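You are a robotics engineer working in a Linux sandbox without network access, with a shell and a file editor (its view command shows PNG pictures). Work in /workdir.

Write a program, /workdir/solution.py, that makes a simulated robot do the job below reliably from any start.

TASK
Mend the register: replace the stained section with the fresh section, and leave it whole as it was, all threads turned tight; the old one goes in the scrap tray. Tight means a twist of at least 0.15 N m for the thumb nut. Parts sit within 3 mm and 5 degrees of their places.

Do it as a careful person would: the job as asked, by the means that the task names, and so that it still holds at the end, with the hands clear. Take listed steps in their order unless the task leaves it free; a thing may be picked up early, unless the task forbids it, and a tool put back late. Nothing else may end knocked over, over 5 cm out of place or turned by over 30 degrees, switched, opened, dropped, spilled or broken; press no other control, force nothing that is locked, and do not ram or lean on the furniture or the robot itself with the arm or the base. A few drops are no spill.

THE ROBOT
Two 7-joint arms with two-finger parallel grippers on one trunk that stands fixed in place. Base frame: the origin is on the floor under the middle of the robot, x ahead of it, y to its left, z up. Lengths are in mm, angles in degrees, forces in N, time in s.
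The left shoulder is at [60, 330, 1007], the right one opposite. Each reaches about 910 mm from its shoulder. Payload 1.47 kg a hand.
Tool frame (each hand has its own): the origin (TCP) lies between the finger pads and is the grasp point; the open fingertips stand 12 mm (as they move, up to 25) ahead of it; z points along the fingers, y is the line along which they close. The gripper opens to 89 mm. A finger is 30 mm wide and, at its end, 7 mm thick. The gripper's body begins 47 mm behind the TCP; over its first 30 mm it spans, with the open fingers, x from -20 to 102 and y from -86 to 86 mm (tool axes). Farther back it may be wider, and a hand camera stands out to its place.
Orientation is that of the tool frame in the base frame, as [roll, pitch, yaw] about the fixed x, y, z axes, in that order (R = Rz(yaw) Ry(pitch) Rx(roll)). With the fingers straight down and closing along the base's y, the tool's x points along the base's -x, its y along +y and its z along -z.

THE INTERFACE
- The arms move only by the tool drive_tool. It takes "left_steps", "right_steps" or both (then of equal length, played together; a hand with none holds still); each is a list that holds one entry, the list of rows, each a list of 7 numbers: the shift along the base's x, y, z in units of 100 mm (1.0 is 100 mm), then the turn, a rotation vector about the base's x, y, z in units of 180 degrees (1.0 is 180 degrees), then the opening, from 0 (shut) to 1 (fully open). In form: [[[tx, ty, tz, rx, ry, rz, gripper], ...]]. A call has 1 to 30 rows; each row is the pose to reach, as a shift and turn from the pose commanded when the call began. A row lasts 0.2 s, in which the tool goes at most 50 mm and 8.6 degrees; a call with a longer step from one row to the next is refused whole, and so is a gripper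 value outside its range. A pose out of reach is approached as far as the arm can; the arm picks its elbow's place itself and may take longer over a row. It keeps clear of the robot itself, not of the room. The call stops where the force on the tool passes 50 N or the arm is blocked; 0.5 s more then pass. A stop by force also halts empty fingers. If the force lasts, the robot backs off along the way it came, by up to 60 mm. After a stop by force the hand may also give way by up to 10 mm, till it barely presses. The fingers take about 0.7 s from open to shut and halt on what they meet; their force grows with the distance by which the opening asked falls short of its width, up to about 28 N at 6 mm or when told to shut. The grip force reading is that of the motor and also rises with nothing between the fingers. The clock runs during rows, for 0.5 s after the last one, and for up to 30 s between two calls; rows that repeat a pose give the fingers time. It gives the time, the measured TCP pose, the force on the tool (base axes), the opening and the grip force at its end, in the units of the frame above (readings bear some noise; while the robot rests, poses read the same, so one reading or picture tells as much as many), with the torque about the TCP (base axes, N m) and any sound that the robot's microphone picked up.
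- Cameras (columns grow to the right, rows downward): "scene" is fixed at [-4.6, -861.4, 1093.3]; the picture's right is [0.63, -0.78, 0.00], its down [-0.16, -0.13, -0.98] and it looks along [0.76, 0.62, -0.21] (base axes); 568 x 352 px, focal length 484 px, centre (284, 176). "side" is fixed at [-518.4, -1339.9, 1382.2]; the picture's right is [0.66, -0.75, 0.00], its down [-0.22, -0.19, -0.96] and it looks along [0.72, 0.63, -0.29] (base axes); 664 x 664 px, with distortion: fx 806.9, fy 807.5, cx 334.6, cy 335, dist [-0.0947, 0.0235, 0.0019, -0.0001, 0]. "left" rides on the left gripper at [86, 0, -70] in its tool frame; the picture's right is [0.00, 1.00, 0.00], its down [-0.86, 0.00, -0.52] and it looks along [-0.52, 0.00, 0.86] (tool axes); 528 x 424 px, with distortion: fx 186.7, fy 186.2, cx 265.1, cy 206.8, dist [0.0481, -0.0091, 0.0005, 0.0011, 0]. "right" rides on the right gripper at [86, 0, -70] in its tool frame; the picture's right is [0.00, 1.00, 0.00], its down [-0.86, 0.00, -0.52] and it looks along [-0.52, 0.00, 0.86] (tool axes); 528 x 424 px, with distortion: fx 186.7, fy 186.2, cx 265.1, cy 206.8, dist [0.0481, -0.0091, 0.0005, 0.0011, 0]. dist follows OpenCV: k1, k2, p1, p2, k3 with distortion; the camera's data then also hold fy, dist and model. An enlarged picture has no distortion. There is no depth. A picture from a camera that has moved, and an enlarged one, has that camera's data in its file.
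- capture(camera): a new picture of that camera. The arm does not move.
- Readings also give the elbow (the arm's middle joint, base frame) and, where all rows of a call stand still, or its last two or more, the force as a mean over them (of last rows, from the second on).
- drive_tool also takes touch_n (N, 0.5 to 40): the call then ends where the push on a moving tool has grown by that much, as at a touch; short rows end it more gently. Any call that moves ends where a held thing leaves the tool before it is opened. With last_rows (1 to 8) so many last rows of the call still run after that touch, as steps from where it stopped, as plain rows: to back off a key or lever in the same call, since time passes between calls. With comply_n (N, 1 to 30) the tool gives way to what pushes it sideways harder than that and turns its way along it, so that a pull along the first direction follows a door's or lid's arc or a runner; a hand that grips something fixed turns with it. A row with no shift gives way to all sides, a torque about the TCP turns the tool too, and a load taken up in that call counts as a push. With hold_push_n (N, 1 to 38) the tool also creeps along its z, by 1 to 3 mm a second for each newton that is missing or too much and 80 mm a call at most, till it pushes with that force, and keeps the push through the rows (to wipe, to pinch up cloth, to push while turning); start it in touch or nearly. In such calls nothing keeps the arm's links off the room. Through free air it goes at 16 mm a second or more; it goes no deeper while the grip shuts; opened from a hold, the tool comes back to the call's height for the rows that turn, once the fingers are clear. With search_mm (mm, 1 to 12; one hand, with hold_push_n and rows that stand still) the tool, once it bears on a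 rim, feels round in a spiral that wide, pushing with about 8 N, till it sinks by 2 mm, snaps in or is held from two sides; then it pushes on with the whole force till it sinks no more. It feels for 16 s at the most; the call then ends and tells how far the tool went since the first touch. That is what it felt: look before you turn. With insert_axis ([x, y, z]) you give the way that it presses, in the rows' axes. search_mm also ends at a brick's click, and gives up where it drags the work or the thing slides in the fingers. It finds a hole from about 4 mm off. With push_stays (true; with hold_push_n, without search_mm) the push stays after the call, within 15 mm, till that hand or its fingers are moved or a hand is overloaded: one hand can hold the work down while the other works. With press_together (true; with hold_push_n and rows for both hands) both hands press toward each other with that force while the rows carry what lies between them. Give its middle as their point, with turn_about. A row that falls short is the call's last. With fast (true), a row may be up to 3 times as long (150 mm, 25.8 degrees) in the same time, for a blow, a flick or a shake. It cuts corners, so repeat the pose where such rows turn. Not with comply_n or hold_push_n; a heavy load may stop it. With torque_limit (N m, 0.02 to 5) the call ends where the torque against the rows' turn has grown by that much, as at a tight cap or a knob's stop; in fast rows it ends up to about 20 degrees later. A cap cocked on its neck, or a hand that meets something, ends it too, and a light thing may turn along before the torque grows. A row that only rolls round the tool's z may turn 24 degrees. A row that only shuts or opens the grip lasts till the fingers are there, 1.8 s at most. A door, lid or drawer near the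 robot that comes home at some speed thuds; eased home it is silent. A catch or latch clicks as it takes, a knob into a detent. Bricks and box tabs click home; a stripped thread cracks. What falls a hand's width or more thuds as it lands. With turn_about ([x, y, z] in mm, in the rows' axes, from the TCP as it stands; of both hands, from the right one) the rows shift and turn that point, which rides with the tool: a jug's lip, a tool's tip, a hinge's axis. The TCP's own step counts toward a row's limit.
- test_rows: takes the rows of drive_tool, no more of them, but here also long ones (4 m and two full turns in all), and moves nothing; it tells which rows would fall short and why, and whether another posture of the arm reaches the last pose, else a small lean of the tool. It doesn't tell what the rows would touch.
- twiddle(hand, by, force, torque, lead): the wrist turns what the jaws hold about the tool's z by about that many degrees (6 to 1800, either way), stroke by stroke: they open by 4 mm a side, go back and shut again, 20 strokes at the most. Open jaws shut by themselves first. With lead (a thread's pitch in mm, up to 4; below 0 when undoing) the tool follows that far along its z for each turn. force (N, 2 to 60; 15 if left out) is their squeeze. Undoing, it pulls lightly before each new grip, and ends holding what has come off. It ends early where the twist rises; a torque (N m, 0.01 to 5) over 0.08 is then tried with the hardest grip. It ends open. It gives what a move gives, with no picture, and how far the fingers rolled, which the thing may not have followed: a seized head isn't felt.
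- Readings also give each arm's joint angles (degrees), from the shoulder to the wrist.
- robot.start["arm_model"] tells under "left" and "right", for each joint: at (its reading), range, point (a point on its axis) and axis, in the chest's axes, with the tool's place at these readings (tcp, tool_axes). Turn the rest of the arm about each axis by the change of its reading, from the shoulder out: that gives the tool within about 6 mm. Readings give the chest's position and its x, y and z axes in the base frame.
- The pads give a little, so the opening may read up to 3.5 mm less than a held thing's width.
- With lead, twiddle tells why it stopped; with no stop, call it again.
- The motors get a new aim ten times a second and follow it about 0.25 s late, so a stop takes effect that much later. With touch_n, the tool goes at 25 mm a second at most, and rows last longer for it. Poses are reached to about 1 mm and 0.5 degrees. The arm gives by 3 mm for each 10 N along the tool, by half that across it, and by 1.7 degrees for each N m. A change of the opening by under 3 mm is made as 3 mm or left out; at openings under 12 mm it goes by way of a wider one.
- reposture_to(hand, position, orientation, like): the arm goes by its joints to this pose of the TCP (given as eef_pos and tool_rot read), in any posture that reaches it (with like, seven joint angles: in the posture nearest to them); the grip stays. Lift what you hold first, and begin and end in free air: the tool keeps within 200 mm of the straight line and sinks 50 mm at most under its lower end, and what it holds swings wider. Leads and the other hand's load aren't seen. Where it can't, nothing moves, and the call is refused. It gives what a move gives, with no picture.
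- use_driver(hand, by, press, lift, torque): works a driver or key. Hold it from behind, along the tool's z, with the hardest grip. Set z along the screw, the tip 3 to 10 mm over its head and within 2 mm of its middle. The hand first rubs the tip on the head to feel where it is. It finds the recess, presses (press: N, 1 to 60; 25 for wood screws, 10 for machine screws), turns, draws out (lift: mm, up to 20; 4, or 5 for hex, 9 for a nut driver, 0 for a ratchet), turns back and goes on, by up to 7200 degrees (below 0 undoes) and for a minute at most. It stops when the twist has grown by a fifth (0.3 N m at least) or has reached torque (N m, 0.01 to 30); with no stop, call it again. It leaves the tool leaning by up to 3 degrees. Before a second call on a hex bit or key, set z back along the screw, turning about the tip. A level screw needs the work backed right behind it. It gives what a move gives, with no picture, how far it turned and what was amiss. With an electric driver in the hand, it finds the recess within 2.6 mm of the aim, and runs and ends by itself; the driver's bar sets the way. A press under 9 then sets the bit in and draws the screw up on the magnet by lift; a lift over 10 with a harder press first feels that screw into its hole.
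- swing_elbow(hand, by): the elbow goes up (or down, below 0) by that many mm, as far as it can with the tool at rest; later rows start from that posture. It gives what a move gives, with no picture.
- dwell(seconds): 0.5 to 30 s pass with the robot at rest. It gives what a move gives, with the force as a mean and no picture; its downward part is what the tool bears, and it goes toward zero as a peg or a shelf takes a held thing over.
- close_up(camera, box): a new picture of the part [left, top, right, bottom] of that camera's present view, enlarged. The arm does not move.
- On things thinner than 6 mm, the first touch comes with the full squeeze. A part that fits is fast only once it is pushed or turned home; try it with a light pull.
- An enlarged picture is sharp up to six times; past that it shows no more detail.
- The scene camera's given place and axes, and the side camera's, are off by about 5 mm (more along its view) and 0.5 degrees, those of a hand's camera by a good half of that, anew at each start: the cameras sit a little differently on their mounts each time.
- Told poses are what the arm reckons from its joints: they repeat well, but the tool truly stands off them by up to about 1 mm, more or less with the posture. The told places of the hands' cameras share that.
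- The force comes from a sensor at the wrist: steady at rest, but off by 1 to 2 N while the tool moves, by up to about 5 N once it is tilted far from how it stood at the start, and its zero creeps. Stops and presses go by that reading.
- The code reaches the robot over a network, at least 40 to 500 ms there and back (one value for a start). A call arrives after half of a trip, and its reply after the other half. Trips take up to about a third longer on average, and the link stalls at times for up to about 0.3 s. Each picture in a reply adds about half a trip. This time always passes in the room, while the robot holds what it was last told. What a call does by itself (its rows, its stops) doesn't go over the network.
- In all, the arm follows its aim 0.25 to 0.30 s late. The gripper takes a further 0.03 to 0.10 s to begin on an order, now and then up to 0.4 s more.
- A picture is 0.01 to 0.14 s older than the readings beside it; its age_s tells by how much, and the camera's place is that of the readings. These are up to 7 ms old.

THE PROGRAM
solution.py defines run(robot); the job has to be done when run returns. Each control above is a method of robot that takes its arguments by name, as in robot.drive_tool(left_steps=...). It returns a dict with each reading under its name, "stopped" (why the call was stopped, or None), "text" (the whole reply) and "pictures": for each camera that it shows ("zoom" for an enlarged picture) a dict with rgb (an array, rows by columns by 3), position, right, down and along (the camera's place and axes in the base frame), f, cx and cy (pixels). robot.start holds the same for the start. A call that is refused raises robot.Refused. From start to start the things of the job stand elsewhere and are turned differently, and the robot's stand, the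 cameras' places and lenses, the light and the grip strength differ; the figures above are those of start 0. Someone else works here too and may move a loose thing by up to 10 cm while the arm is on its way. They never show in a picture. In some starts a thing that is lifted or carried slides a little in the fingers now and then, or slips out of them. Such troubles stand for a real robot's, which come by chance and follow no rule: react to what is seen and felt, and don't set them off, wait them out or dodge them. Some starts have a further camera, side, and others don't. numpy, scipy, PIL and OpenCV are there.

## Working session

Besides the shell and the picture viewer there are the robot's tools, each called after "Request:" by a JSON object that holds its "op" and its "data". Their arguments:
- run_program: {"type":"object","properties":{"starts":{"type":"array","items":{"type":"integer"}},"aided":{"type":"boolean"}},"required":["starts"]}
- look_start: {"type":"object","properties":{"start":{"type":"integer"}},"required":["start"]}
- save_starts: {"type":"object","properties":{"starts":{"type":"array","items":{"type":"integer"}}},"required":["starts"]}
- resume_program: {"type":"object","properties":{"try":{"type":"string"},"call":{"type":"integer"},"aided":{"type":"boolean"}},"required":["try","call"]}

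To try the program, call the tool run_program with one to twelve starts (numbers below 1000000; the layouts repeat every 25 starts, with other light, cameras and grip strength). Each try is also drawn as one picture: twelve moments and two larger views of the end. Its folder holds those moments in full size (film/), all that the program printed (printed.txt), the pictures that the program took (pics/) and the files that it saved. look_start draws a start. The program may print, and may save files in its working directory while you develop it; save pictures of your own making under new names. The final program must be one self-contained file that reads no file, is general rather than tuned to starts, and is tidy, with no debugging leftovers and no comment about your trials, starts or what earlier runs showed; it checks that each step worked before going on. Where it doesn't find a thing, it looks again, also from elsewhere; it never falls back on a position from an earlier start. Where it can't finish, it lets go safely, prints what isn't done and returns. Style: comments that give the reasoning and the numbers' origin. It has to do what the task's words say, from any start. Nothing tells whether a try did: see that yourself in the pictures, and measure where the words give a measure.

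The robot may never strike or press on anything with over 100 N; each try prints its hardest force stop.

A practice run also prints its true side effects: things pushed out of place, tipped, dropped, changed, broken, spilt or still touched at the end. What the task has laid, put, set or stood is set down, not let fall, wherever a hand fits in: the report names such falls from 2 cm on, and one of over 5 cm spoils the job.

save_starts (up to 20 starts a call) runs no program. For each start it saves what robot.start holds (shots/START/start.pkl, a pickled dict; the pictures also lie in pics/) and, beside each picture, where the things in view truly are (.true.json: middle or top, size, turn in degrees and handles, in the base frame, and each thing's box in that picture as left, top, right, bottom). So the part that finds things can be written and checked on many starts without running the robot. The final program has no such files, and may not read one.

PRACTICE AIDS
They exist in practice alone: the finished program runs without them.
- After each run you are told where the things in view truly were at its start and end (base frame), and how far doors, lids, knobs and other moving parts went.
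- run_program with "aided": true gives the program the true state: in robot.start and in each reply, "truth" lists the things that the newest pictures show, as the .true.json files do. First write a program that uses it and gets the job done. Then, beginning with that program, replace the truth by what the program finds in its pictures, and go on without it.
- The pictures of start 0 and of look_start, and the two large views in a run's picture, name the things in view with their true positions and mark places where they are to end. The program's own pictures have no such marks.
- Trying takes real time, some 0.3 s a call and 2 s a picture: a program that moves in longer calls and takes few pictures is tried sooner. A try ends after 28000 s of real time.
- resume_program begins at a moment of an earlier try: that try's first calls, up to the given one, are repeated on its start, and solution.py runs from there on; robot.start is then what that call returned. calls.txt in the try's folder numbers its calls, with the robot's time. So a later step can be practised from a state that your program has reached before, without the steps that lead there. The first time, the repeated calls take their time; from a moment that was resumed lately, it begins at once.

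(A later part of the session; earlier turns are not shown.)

Request:
{"op": "run_program", "data": {"starts": [87,88,89,90,91,92,93,94,95,96,97,98], "aided": false}}

```text
start 87: the program ran to its end; ended at 816 s after 360 calls; force stops 0; side effects: none; picture: runs/026_start87/film.png
truly, at the start (base frame, mm): register back board middle [624.0, 3.0, 784.0], turned -73.0 degrees; blue section middle [625.0, 3.0, 766.0], turned -73.0 degrees; pink section middle [625.0, 3.0, 775.0], turned -73.0 degrees; yellow section middle [625.0, 3.0, 784.0], turned -73.0 degrees; fresh section middle [792.0, 152.0, 758.0], turned -148.0 degrees; register front board middle [624.0, 3.0, 801.0], turned -73.0 degrees; thumb nut middle [624.0, 60.0, 810.0], turned -73.0 degrees; thumb nut middle [656.0, -45.0, 810.0], turned -73.0 degrees; stained section middle [625.0, 3.0, 793.0], turned -73.0 degrees; scrap tray top [737.0, -273.0, 757.0], turned -91.0 degrees; short work board middle [691.0, -42.0, 749.0], turned -91.0 degrees; scrap tray middle [737.0, -273.0, 766.0], turned -91.0 degrees
truly, at the end (base frame, mm): register back board middle [623.0, 2.0, 784.0], turned -73.0 degrees; blue section middle [624.0, 3.0, 766.0], turned -73.0 degrees; pink section middle [624.0, 3.0, 775.0], turned -73.0 degrees; yellow section middle [624.0, 3.0, 784.0], turned -73.0 degrees; fresh section middle [624.0, 2.0, 793.0], turned -73.0 degrees; register front board middle [624.0, 3.0, 801.0], turned -73.0 degrees; thumb nut middle [623.0, 59.0, 810.0], turned -131.0 degrees; thumb nut middle [654.0, -46.0, 810.0], turned -126.0 degrees; stained section middle [736.0, -273.0, 762.0], turned 179.0 degrees; scrap tray top [737.0, -273.0, 757.0], turned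 -91.0 degrees; scrap tray middle [737.0, -273.0, 766.0], turned -91.0 degrees
The register is mended.

start 88: the program ran to its end; ended at 904 s after 466 calls; force stops 0; side effects: none; picture: runs/026_start88/film.png
truly, at the start (base frame, mm): register back board middle [672.0, -61.0, 781.0], turned -47.0 degrees; blue section middle [673.0, -61.0, 763.0], turned -47.0 degrees; pink section middle [673.0, -61.0, 772.0], turned -47.0 degrees; yellow section middle [673.0, -61.0, 780.0], turned -47.0 degrees; fresh section middle [758.0, 113.0, 755.0], turned -96.0 degrees; register front board middle [672.0, -61.0, 798.0], turned -47.0 degrees; thumb nut middle [646.0, -10.0, 807.0], turned -47.0 degrees; thumb nut middle [721.0, -91.0, 807.0], turned -47.0 degrees; stained section middle [673.0, -61.0, 789.0], turned -47.0 degrees; scrap tray top [730.0, -323.0, 754.0], turned -95.0 degrees; scrap tray middle [730.0, -323.0, 763.0], turned -95.0 degrees; short work board middle [701.0, -90.0, 746.0], turned -95.0 degrees
truly, at the end (base frame, mm): register back board middle [673.0, -63.0, 781.0], turned -47.0 degrees; blue section middle [673.0, -62.0, 763.0], turned -47.0 degrees; pink section middle [673.0, -62.0, 771.0], turned -47.0 degrees; yellow section middle [673.0, -62.0, 780.0], turned -47.0 degrees; fresh section middle [673.0, -62.0, 789.0], turned -47.0 degrees; register front board middle [672.0, -62.0, 798.0], turned -47.0 degrees; thumb nut middle [647.0, -12.0, 807.0], turned 91.0 degrees; thumb nut middle [722.0, -92.0, 807.0], turned 82.0 degrees; stained section middle [730.0, -324.0, 759.0], turned 175.0 degrees; scrap tray top [730.0, -323.0, 754.0], turned -95.0 degrees; scrap tray middle [730.0, -323.0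, 763.0], turned -95.0 degrees
Setback: the stained section slipped out of the fingers.
Setback: the fingers cannot get at the thumb nut.
Setback: the thumb nut is not between the fingers.
The register is mended.

start 89: the program ran to its end; ended at 943 s after 496 calls; force stops 0; side effects: none; picture: runs/026_start89/film.png
truly, at the start (base frame, mm): register back board middle [655.0, -107.0, 775.0], turned -128.0 degrees; blue section middle [655.0, -107.0, 756.0], turned -128.0 degrees; pink section middle [655.0, -107.0, 765.0], turned -128.0 degrees; yellow section middle [655.0, -107.0, 774.0], turned -128.0 degrees; fresh section middle [762.0, 72.0, 748.0], turned 15.0 degrees; register front board middle [655.0, -107.0, 792.0], turned -128.0 degrees; thumb nut middle [701.0, -73.0, 801.0], turned -128.0 degrees; thumb nut middle [633.0, -160.0, 801.0], turned -128.0 degrees; stained section middle [655.0, -107.0, 783.0], turned -128.0 degrees; scrap tray top [730.0, -311.0, 748.0], turned -93.0 degrees; short work board middle [693.0, -79.0, 739.0], turned -93.0 degrees
truly, at the end (base frame, mm): register back board middle [654.0, -107.0, 775.0], turned -128.0 degrees; blue section middle [655.0, -108.0, 756.0], turned -128.0 degrees; pink section middle [655.0, -108.0, 765.0], turned -128.0 degrees; yellow section middle [655.0, -107.0, 774.0], turned -129.0 degrees; fresh section middle [655.0, -107.0, 783.0], turned -128.0 degrees; register front board middle [654.0, -107.0, 792.0], turned -128.0 degrees; thumb nut middle [701.0, -74.0, 801.0], turned -30.0 degrees; thumb nut middle [633.0, -160.0, 801.0], turned 86.0 degrees; stained section middle [730.0, -313.0, 752.0], turned 177.0 degrees; scrap tray top [731.0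, -312.0, 748.0], turned -93.0 degrees; scrap tray middle [731.0, -312.0, 756.0], turned -93.0 degrees
Setback: the stained section slipped out of the fingers.
Setback: the fingers cannot get at the stained section.
Setback: the fresh section slipped out of the fingers.
Setback: the thumb nut has slid off the wrist's axis.
The register is mended.

start 90: the program ran to its end; ended at 758 s after 434 calls; force stops 0; side effects: none; picture: runs/026_start90/film.png
truly, at the start (base frame, mm): register back board middle [601.0, 144.0, 790.0], turned -110.0 degrees; blue section middle [602.0, 144.0, 771.0], turned -110.0 degrees; pink section middle [602.0, 144.0, 780.0], turned -110.0 degrees; yellow section middle [602.0, 144.0, 789.0], turned -110.0 degrees; fresh section middle [749.0, -45.0, 763.0], turned 21.0 degrees; register front board middle [601.0, 144.0, 807.0], turned -110.0 degrees; thumb nut middle [635.0, 190.0, 816.0], turned -110.0 degrees; thumb nut middle [597.0, 87.0, 816.0], turned -110.0 degrees; stained section middle [602.0, 144.0, 798.0], turned -110.0 degrees; scrap tray top [733.0, -230.0, 763.0], turned -88.0 degrees
truly, at the end (base frame, mm): register back board middle [601.0, 143.0, 790.0], turned -110.0 degrees; blue section middle [601.0, 143.0, 771.0], turned -110.0 degrees; pink section middle [602.0, 143.0, 780.0], turned -109.0 degrees; yellow section middle [601.0, 144.0, 789.0], turned -110.0 degrees; fresh section middle [602.0, 143.0, 798.0], turned -110.0 degrees; register front board middle [601.0, 144.0, 807.0], turned -110.0 degrees; thumb nut middle [635.0, 190.0, 816.0], turned -174.0 degrees; thumb nut middle [598.0, 86.0, 816.0], turned -134.0 degrees; stained section middle [733.0, -229.0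, 767.0], turned -178.0 degrees; scrap tray top [733.0, -230.0, 763.0], turned -88.0 degrees; scrap tray middle [733.0, -230.0, 771.0], turned -88.0 degrees
Setback: the thumb nut slipped out of the fingers.
Setback: the stained section slipped out of the fingers.
The register is mended.

start 91: the program ran to its end; ended at 845 s after 403 calls; force stops 0; side effects: none; picture: runs/026_start91/film.png
truly, at the start (base frame, mm): register back board middle [722.0, -206.0, 786.0], turned -139.0 degrees; blue section middle [722.0, -207.0, 767.0], turned -139.0 degrees; pink section middle [722.0, -207.0, 776.0], turned -139.0 degrees; yellow section middle [722.0, -207.0, 785.0], turned -139.0 degrees; fresh section middle [609.0, -26.0, 759.0], turned 170.0 degrees; register front board middle [722.0, -206.0, 802.0], turned -139.0 degrees; thumb nut middle [774.0, -182.0, 812.0], turned -139.0 degrees; thumb nut middle [691.0, -254.0, 812.0], turned -139.0 degrees; stained section middle [722.0, -207.0, 794.0], turned -139.0 degrees; scrap tray top [717.0, -408.0, 759.0], turned -95.0 degrees; scrap tray middle [717.0, -408.0, 767.0], turned -95.0 degrees; short work board middle [687.0, -174.0, 750.0], turned -95.0 degrees
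truly, at the end (base frame, mm): register back board middle [722.0, -205.0, 786.0], turned -139.0 degrees; blue section middle [722.0, -206.0, 767.0], turned -139.0 degrees; pink section middle [722.0, -206.0, 776.0], turned -139.0 degrees; yellow section middle [722.0, -206.0, 785.0], turned -139.0 degrees; fresh section middle [721.0, -205.0, 794.0], turned -139.0 degrees; register front board middle [722.0, -206.0, 802.0], turned -139.0 degrees; thumb nut middle [774.0, -181.0, 812.0], turned 2.0 degrees; thumb nut middle [690.0, -253.0, 812.0], turned -174.0 degrees; stained section middle [717.0, -408.0, 763.0], turned 175.0 degrees; scrap tray top [717.0, -408.0, 759.0], turned -95.0 degrees; scrap tray middle [717.0, -408.0, 767.0], turned -95.0 degrees; short work board middle [687.0, -174.0, 750.0], turned -95.0 degrees
Setback: the thumb nut slipped out of the fingers.
The register is mended.

start 92: the program ran to its end; ended at 672 s after 365 calls; force stops 0; side effects: none; picture: runs/026_start92/film.png
truly, at the start (base frame, mm): register back board middle [605.0, 208.0, 788.0], turned -54.0 degrees; blue section middle [605.0, 208.0, 770.0], turned -54.0 degrees; pink section middle [605.0, 208.0, 779.0], turned -54.0 degrees; yellow section middle [605.0, 208.0, 788.0], turned -54.0 degrees; fresh section middle [764.0, 271.0, 762.0], turned -129.0 degrees; register front board middle [605.0, 208.0, 805.0], turned -54.0 degrees; thumb nut middle [585.0, 261.0, 815.0], turned -54.0 degrees; thumb nut middle [650.0, 173.0, 815.0], turned -54.0 degrees; stained section middle [605.0, 208.0, 797.0], turned -54.0 degrees; scrap tray top [760.0, -183.0, 761.0], turned -83.0 degrees
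truly, at the end (base frame, mm): register back board middle [604.0, 206.0, 788.0], turned -54.0 degrees; blue section middle [605.0, 207.0, 770.0], turned -54.0 degrees; pink section middle [606.0, 207.0, 779.0], turned -54.0 degrees; yellow section middle [606.0, 207.0, 788.0], turned -54.0 degrees; fresh section middle [605.0, 208.0, 797.0], turned -54.0 degrees; register front board middle [605.0, 207.0, 805.0], turned -54.0 degrees; thumb nut middle [585.0, 260.0, 815.0], turned -97.0 degrees; thumb nut middle [650.0, 171.0, 815.0], turned -115.0 degrees; stained section middle [760.0, -185.0, 766.0], turned -173.0 degrees; scrap tray top [761.0, -184.0, 761.0], turned -83.0 degrees
The register is mended.

start 93: the program ran to its end; ended at 731 s after 414 calls; force stops 0; side effects: none; picture: runs/026_start93/film.png
truly, at the start (base frame, mm): register back board middle [753.0, -100.0, 772.0], turned -137.0 degrees; blue section middle [754.0, -100.0, 754.0], turned -137.0 degrees; pink section middle [754.0, -100.0, 763.0], turned -137.0 degrees; yellow section middle [754.0, -100.0, 772.0], turned -137.0 degrees; fresh section middle [767.0, 107.0, 746.0], turned 82.0 degrees; register front board middle [753.0, -100.0, 789.0], turned -137.0 degrees; thumb nut middle [804.0, -73.0, 799.0], turned -137.0 degrees; thumb nut middle [724.0, -149.0, 799.0], turned -137.0 degrees; stained section middle [754.0, -100.0, 781.0], turned -137.0 degrees; scrap tray top [807.0, -292.0, 745.0], turned -92.0 degrees
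truly, at the end (base frame, mm): register back board middle [753.0, -98.0, 772.0], turned -137.0 degrees; blue section middle [753.0, -98.0, 754.0], turned -137.0 degrees; pink section middle [753.0, -98.0, 763.0], turned -137.0 degrees; yellow section middle [753.0, -98.0, 772.0], turned -137.0 degrees; fresh section middle [754.0, -98.0, 781.0], turned -137.0 degrees; register front board middle [753.0, -99.0, 789.0], turned -137.0 degrees; thumb nut middle [804.0, -72.0, 799.0], turned -38.0 degrees; thumb nut middle [724.0, -147.0, 799.0], turned -167.0 degrees; stained section middle [806.0, -292.0, 750.0], turned 179.0 degrees; scrap tray top [807.0, -292.0, 745.0], turned -92.0 degrees
Setback: the fresh section slipped out of the fingers.
The register is mended.

start 94: the program ran to its end; ended at 752 s after 406 calls; force stops 0; side effects: none; picture: runs/026_start94/film.png
truly, at the start (base frame, mm): register back board middle [669.0, -74.0, 779.0], turned -45.0 degrees; blue section middle [670.0, -73.0, 761.0], turned -45.0 degrees; pink section middle [670.0, -73.0, 770.0], turned -45.0 degrees; yellow section middle [670.0, -73.0, 779.0], turned -45.0 degrees; fresh section middle [754.0, 89.0, 753.0], turned -43.0 degrees; register front board middle [669.0, -74.0, 796.0], turned -45.0 degrees; thumb nut middle [642.0, -23.0, 806.0], turned -45.0 degrees; thumb nut middle [719.0, -102.0, 806.0], turned -45.0 degrees; stained section middle [670.0, -73.0, 788.0], turned -45.0 degrees; scrap tray top [601.0, -282.0, 752.0], turned 144.0 degrees; scrap tray middle [601.0, -282.0, 761.0], turned 144.0 degrees; short work board middle [679.0, -139.0, 744.0], turned -98.0 degrees
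truly, at the end (base frame, mm): register back board middle [669.0, -73.0, 779.0], turned -45.0 degrees; blue section middle [669.0, -72.0, 761.0], turned -45.0 degrees; pink section middle [669.0, -72.0, 770.0], turned -45.0 degrees; yellow section middle [669.0, -72.0, 779.0], turned -45.0 degrees; fresh section middle [669.0, -72.0, 788.0], turned -45.0 degrees; register front board middle [669.0, -73.0, 796.0], turned -45.0 degrees; thumb nut middle [641.0, -22.0, 806.0], turned 131.0 degrees; thumb nut middle [719.0, -100.0, 806.0], turned -65.0 degrees; stained section middle [602.0, -282.0, 757.0], turned -126.0 degrees; scrap tray top [602.0, -282.0, 752.0], turned 144.0 degrees; scrap tray middle [602.0, -282.0, 761.0], turned 144.0 degrees; short work board middle [679.0, -139.0, 744.0], turned -98.0 degrees
Setback: the fingers met something on their way to the fresh section.
The register is mended.

start 95: the program ran to its end; ended at 923 s after 472 calls; force stops 0; side effects: none; picture: runs/026_start95/film.png
truly, at the start (base frame, mm): register back board middle [663.0, 171.0, 773.0], turned -48.0 degrees; blue section middle [663.0, 172.0, 755.0], turned -48.0 degrees; pink section middle [663.0, 172.0, 764.0], turned -48.0 degrees; yellow section middle [663.0, 172.0, 773.0], turned -48.0 degrees; fresh section middle [797.0, -11.0, 747.0], turned 2.0 degrees; register front board middle [663.0, 171.0, 790.0], turned -48.0 degrees; thumb nut middle [638.0, 223.0, 800.0], turned -48.0 degrees; thumb nut middle [711.0, 141.0, 800.0], turned -48.0 degrees; stained section middle [663.0, 172.0, 782.0], turned -48.0 degrees; scrap tray top [765.0, -220.0, 746.0], turned -85.0 degrees; short work board middle [695.0, 5.0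, 738.0], turned -85.0 degrees; scrap tray middle [765.0, -220.0, 755.0], turned -85.0 degrees
truly, at the end (base frame, mm): register back board middle [662.0, 171.0, 773.0], turned -48.0 degrees; blue section middle [662.0, 171.0, 755.0], turned -48.0 degrees; pink section middle [663.0, 171.0, 764.0], turned -48.0 degrees; yellow section middle [662.0, 171.0, 773.0], turned -48.0 degrees; fresh section middle [663.0, 171.0, 782.0], turned -48.0 degrees; register front board middle [663.0, 170.0, 790.0], turned -48.0 degrees; thumb nut middle [637.0, 222.0, 800.0], turned -111.0 degrees; thumb nut middle [711.0, 140.0, 800.0], turned 73.0 degrees; stained section middle [765.0, -221.0, 751.0], turned -175.0 degrees; scrap tray top [766.0, -221.0, 746.0], turned -84.0 degrees
Setback: the stained section slipped out of the fingers.
Setback: the fingers met something on their way to the cover.
Setback: the cover slipped out of the fingers.
The register is mended.

start 96: the program ran to its end; ended at 630 s after 374 calls; force stops 0; side effects: none; picture: runs/026_start96/film.png
truly, at the start (base frame, mm): register back board middle [668.0, 145.0, 772.0], turned -56.0 degrees; blue section middle [668.0, 146.0, 753.0], turned -56.0 degrees; pink section middle [668.0, 146.0, 762.0], turned -56.0 degrees; yellow section middle [668.0, 146.0, 771.0], turned -56.0 degrees; fresh section middle [840.0, 269.0, 745.0], turned 94.0 degrees; register front board middle [668.0, 145.0, 789.0], turned -56.0 degrees; thumb nut middle [650.0, 200.0, 798.0], turned -56.0 degrees; thumb nut middle [712.0, 109.0, 798.0], turned -56.0 degrees; stained section middle [668.0, 146.0, 780.0], turned -56.0 degrees; scrap tray top [650.0, -135.0, 745.0], turned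 -147.0 degrees; scrap tray middle [650.0, -135.0, 753.0], turned -147.0 degrees
truly, at the end (base frame, mm): register back board middle [668.0, 145.0, 772.0], turned -55.0 degrees; blue section middle [668.0, 145.0, 753.0], turned -55.0 degrees; pink section middle [668.0, 145.0, 762.0], turned -56.0 degrees; yellow section middle [668.0, 145.0, 771.0], turned -56.0 degrees; fresh section middle [668.0, 145.0, 780.0], turned -56.0 degrees; register front board middle [668.0, 145.0, 789.0], turned -56.0 degrees; thumb nut middle [650.0, 199.0, 798.0], turned 42.0 degrees; thumb nut middle [712.0, 108.0, 798.0], turned -141.0 degrees; stained section middle [649.0, -135.0, 749.0], turned 123.0 degrees; scrap tray top [650.0, -135.0, 745.0], turned -147.0 degrees; scrap tray middle [650.0, -135.0, 753.0], turned -147.0 degrees
Setback: the fingers met something on their way to the cover.
The register is mended.

start 97: the program ran to its end; ended at 735 s after 374 calls; force stops 0; side effects: none; picture: runs/026_start97/film.png
truly, at the start (base frame, mm): register back board middle [667.0, -44.0, 786.0], turned -86.0 degrees; blue section middle [668.0, -44.0, 768.0], turned -86.0 degrees; pink section middle [668.0, -44.0, 777.0], turned -86.0 degrees; yellow section middle [668.0, -44.0, 786.0], turned -86.0 degrees; fresh section middle [830.0, 22.0, 760.0], turned 20.0 degrees; register front board middle [667.0, -44.0, 803.0], turned -86.0 degrees; thumb nut middle [679.0, 12.0, 813.0], turned -86.0 degrees; thumb nut middle [688.0, -97.0, 813.0], turned -86.0 degrees; stained section middle [668.0, -44.0, 795.0], turned -86.0 degrees; scrap tray top [635.0, -292.0, 759.0], turned 118.0 degrees; scrap tray middle [635.0, -292.0,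 768.0], turned 118.0 degrees; short work board middle [718.0, -165.0, 751.0], turned -95.0 degrees
truly, at the end (base frame, mm): register back board middle [666.0, -43.0, 786.0], turned -85.0 degrees; blue section middle [667.0, -44.0, 768.0], turned -85.0 degrees; pink section middle [667.0, -44.0, 777.0], turned -85.0 degrees; yellow section middle [667.0, -44.0, 786.0], turned -85.0 degrees; fresh section middle [667.0, -43.0, 795.0], turned -85.0 degrees; register front board middle [667.0, -44.0, 803.0], turned -85.0 degrees; thumb nut middle [677.0, 13.0, 813.0], turned -159.0 degrees; thumb nut middle [687.0, -97.0, 813.0], turned 48.0 degrees; stained section middle [636.0, -291.0, 764.0], turned 28.0 degrees; scrap tray top [635.0, -291.0, 759.0], turned 118.0 degrees; scrap tray middle [635.0, -291.0, 768.0], turned 118.0 degrees; short work board middle [718.0, -165.0, 751.0], turned -95.0 degrees
The register is mended.

start 98: the program ran to its end; ended at 673 s after 376 calls; force stops 0; side effects: none; picture: runs/026_start98/film.png
truly, at the start (base frame, mm): register back board middle [670.0, -91.0, 775.0], turned -58.0 degrees; blue section middle [670.0, -90.0, 757.0], turned -58.0 degrees; pink section middle [670.0, -90.0, 766.0], turned -58.0 degrees; yellow section middle [670.0, -90.0, 775.0], turned -58.0 degrees; fresh section middle [695.0, 134.0, 749.0], turned 34.0 degrees; register front board middle [670.0, -91.0, 792.0], turned -58.0 degrees; thumb nut middle [654.0, -36.0, 802.0], turned -58.0 degrees; thumb nut middle [713.0, -129.0, 802.0], turned -58.0 degrees; stained section middle [670.0, -90.0, 784.0], turned -58.0 degrees; scrap tray top [759.0, -266.0, 748.0], turned -90.0 degrees; short work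 board middle [707.0, -36.0, 740.0], turned -90.0 degrees; scrap tray middle [759.0, -266.0, 757.0], turned -90.0 degrees
truly, at the end (base frame, mm): register back board middle [669.0, -91.0, 775.0], turned -58.0 degrees; blue section middle [669.0, -90.0, 757.0], turned -58.0 degrees; pink section middle [669.0, -90.0, 766.0], turned -58.0 degrees; yellow section middle [669.0, -90.0, 775.0], turned -58.0 degrees; fresh section middle [669.0, -89.0, 784.0], turned -58.0 degrees; register front board middle [669.0, -91.0, 792.0], turned -57.0 degrees; thumb nut middle [653.0, -36.0, 802.0], turned -140.0 degrees; thumb nut middle [711.0, -128.0, 802.0], turned 73.0 degrees; stained section middle [757.0, -266.0, 753.0], turned -180.0 degrees; scrap tray top [759.0, -266.0, 748.0], turned -90.0 degrees; scrap tray middle [759.0, -266.0, 757.0], turned -90.0 degrees
Setback: the thumb nut slipped out of the fingers.
The register is mended.
```

```bash
cd /workdir && md5sum solution.py runs/025_start75/solution.py runs/026_start98/solution.py; cat runs/02[56]_*/printed.txt | sed 's/the \(fresh section\|stained section\|thumb nut\|cover\)/X/' | sort | uniq -c; echo "tries with a slip: $(grep -l 'slipped out' runs/02[56]_*/printed.txt | wc -l)"; ls runs/026_start98/film | tr '\n' ' '; python3 - <<'E'
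import glob
from PIL import Image
M=Image.new('RGB',(1600,1050))
for k,d in enumerate(sorted(glob.glob('/workdir/runs/026_*'))):
    f=sorted(glob.glob(d+'/pics/*.png')+glob.glob(d+'/pics/*.jpg'))[-1]
    M.paste(Image.open(f).convert('RGB').resize((400,322)),(k%4*400,k//4*350))
M.save('/workdir/view/ends_026.png')
E
```

```text
0c71f79f84145d6cbd2410104df8bd6a  solution.py
0c71f79f84145d6cbd2410104df8bd6a  runs/025_start75/solution.py
0c71f79f84145d6cbd2410104df8bd6a  runs/026_start98/solution.py
      2 Setback: X has slid off the wrist's axis.
      4 Setback: X is not between the fingers.
     15 Setback: X slipped out of the fingers.
      2 Setback: the fingers cannot get at X.
      4 Setback: the fingers met something on their way to X.
      1 Setback: the left hand does not get to its place.
     24 The register is mended.
tries with a slip: 10
00_0s.png 01_30s.png 02_54s.png 03_91s.png 04_115s.png 05_152s.png 06_200s.png 07_259s.png 08_328s.png 09_454s.png 10_567s.png 11_673s.png 
```

View /workdir/view/ends_026.png

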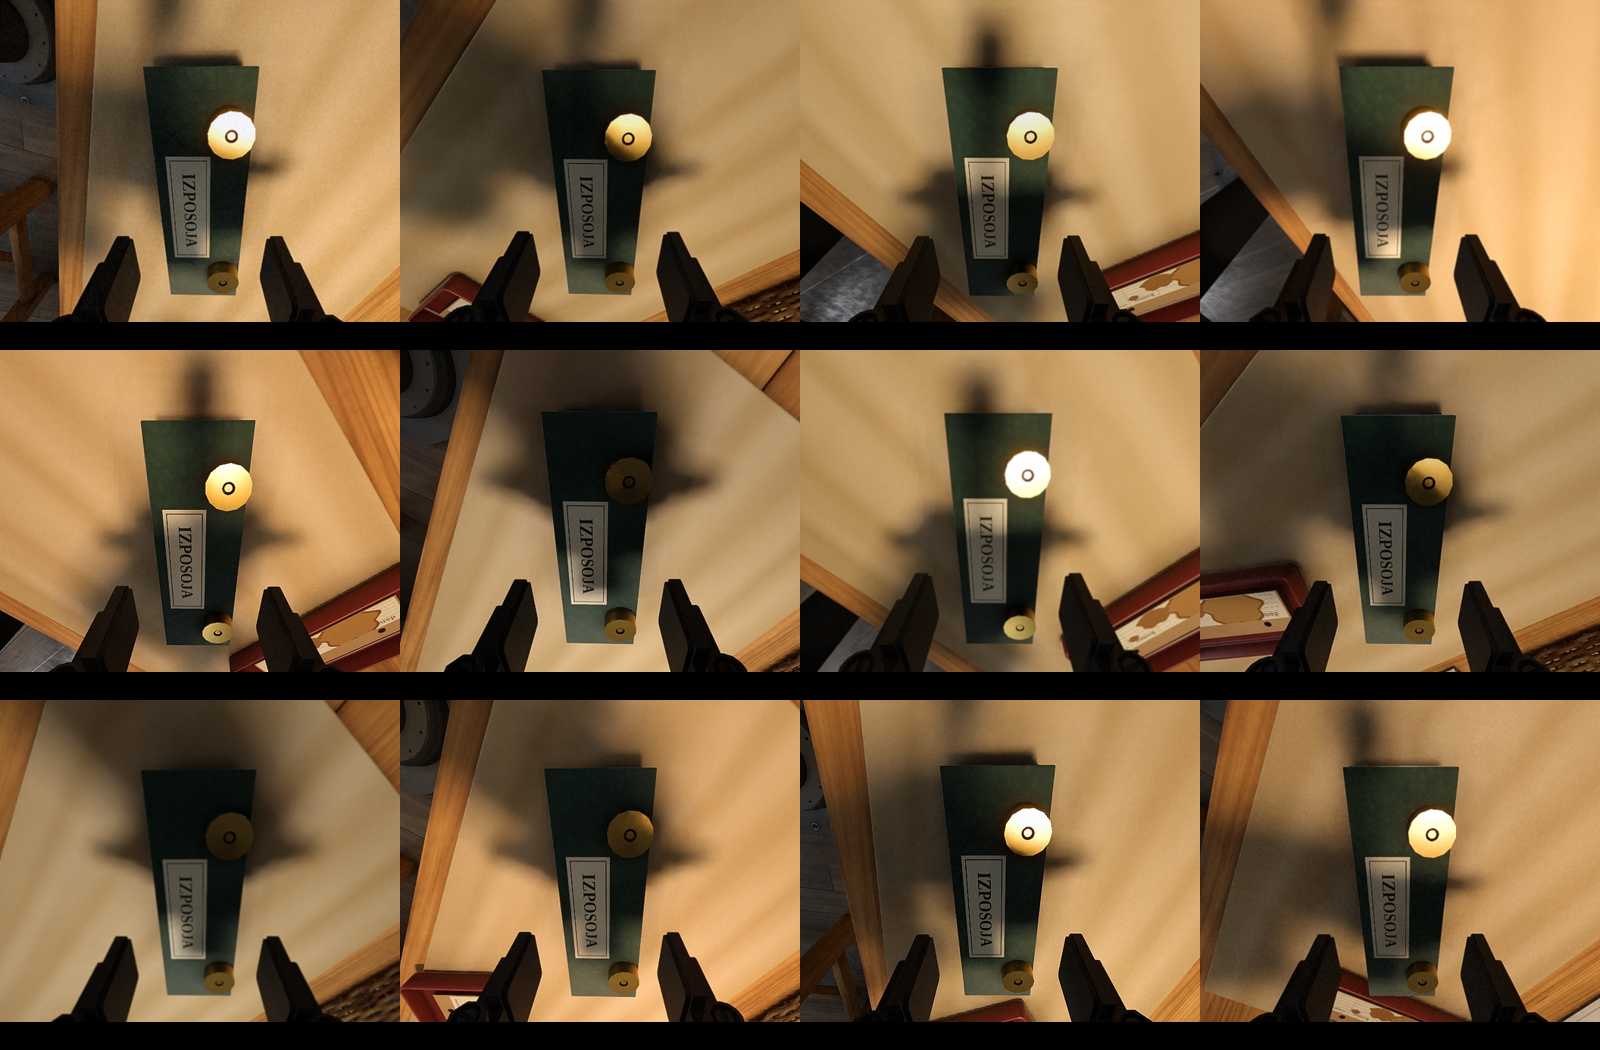

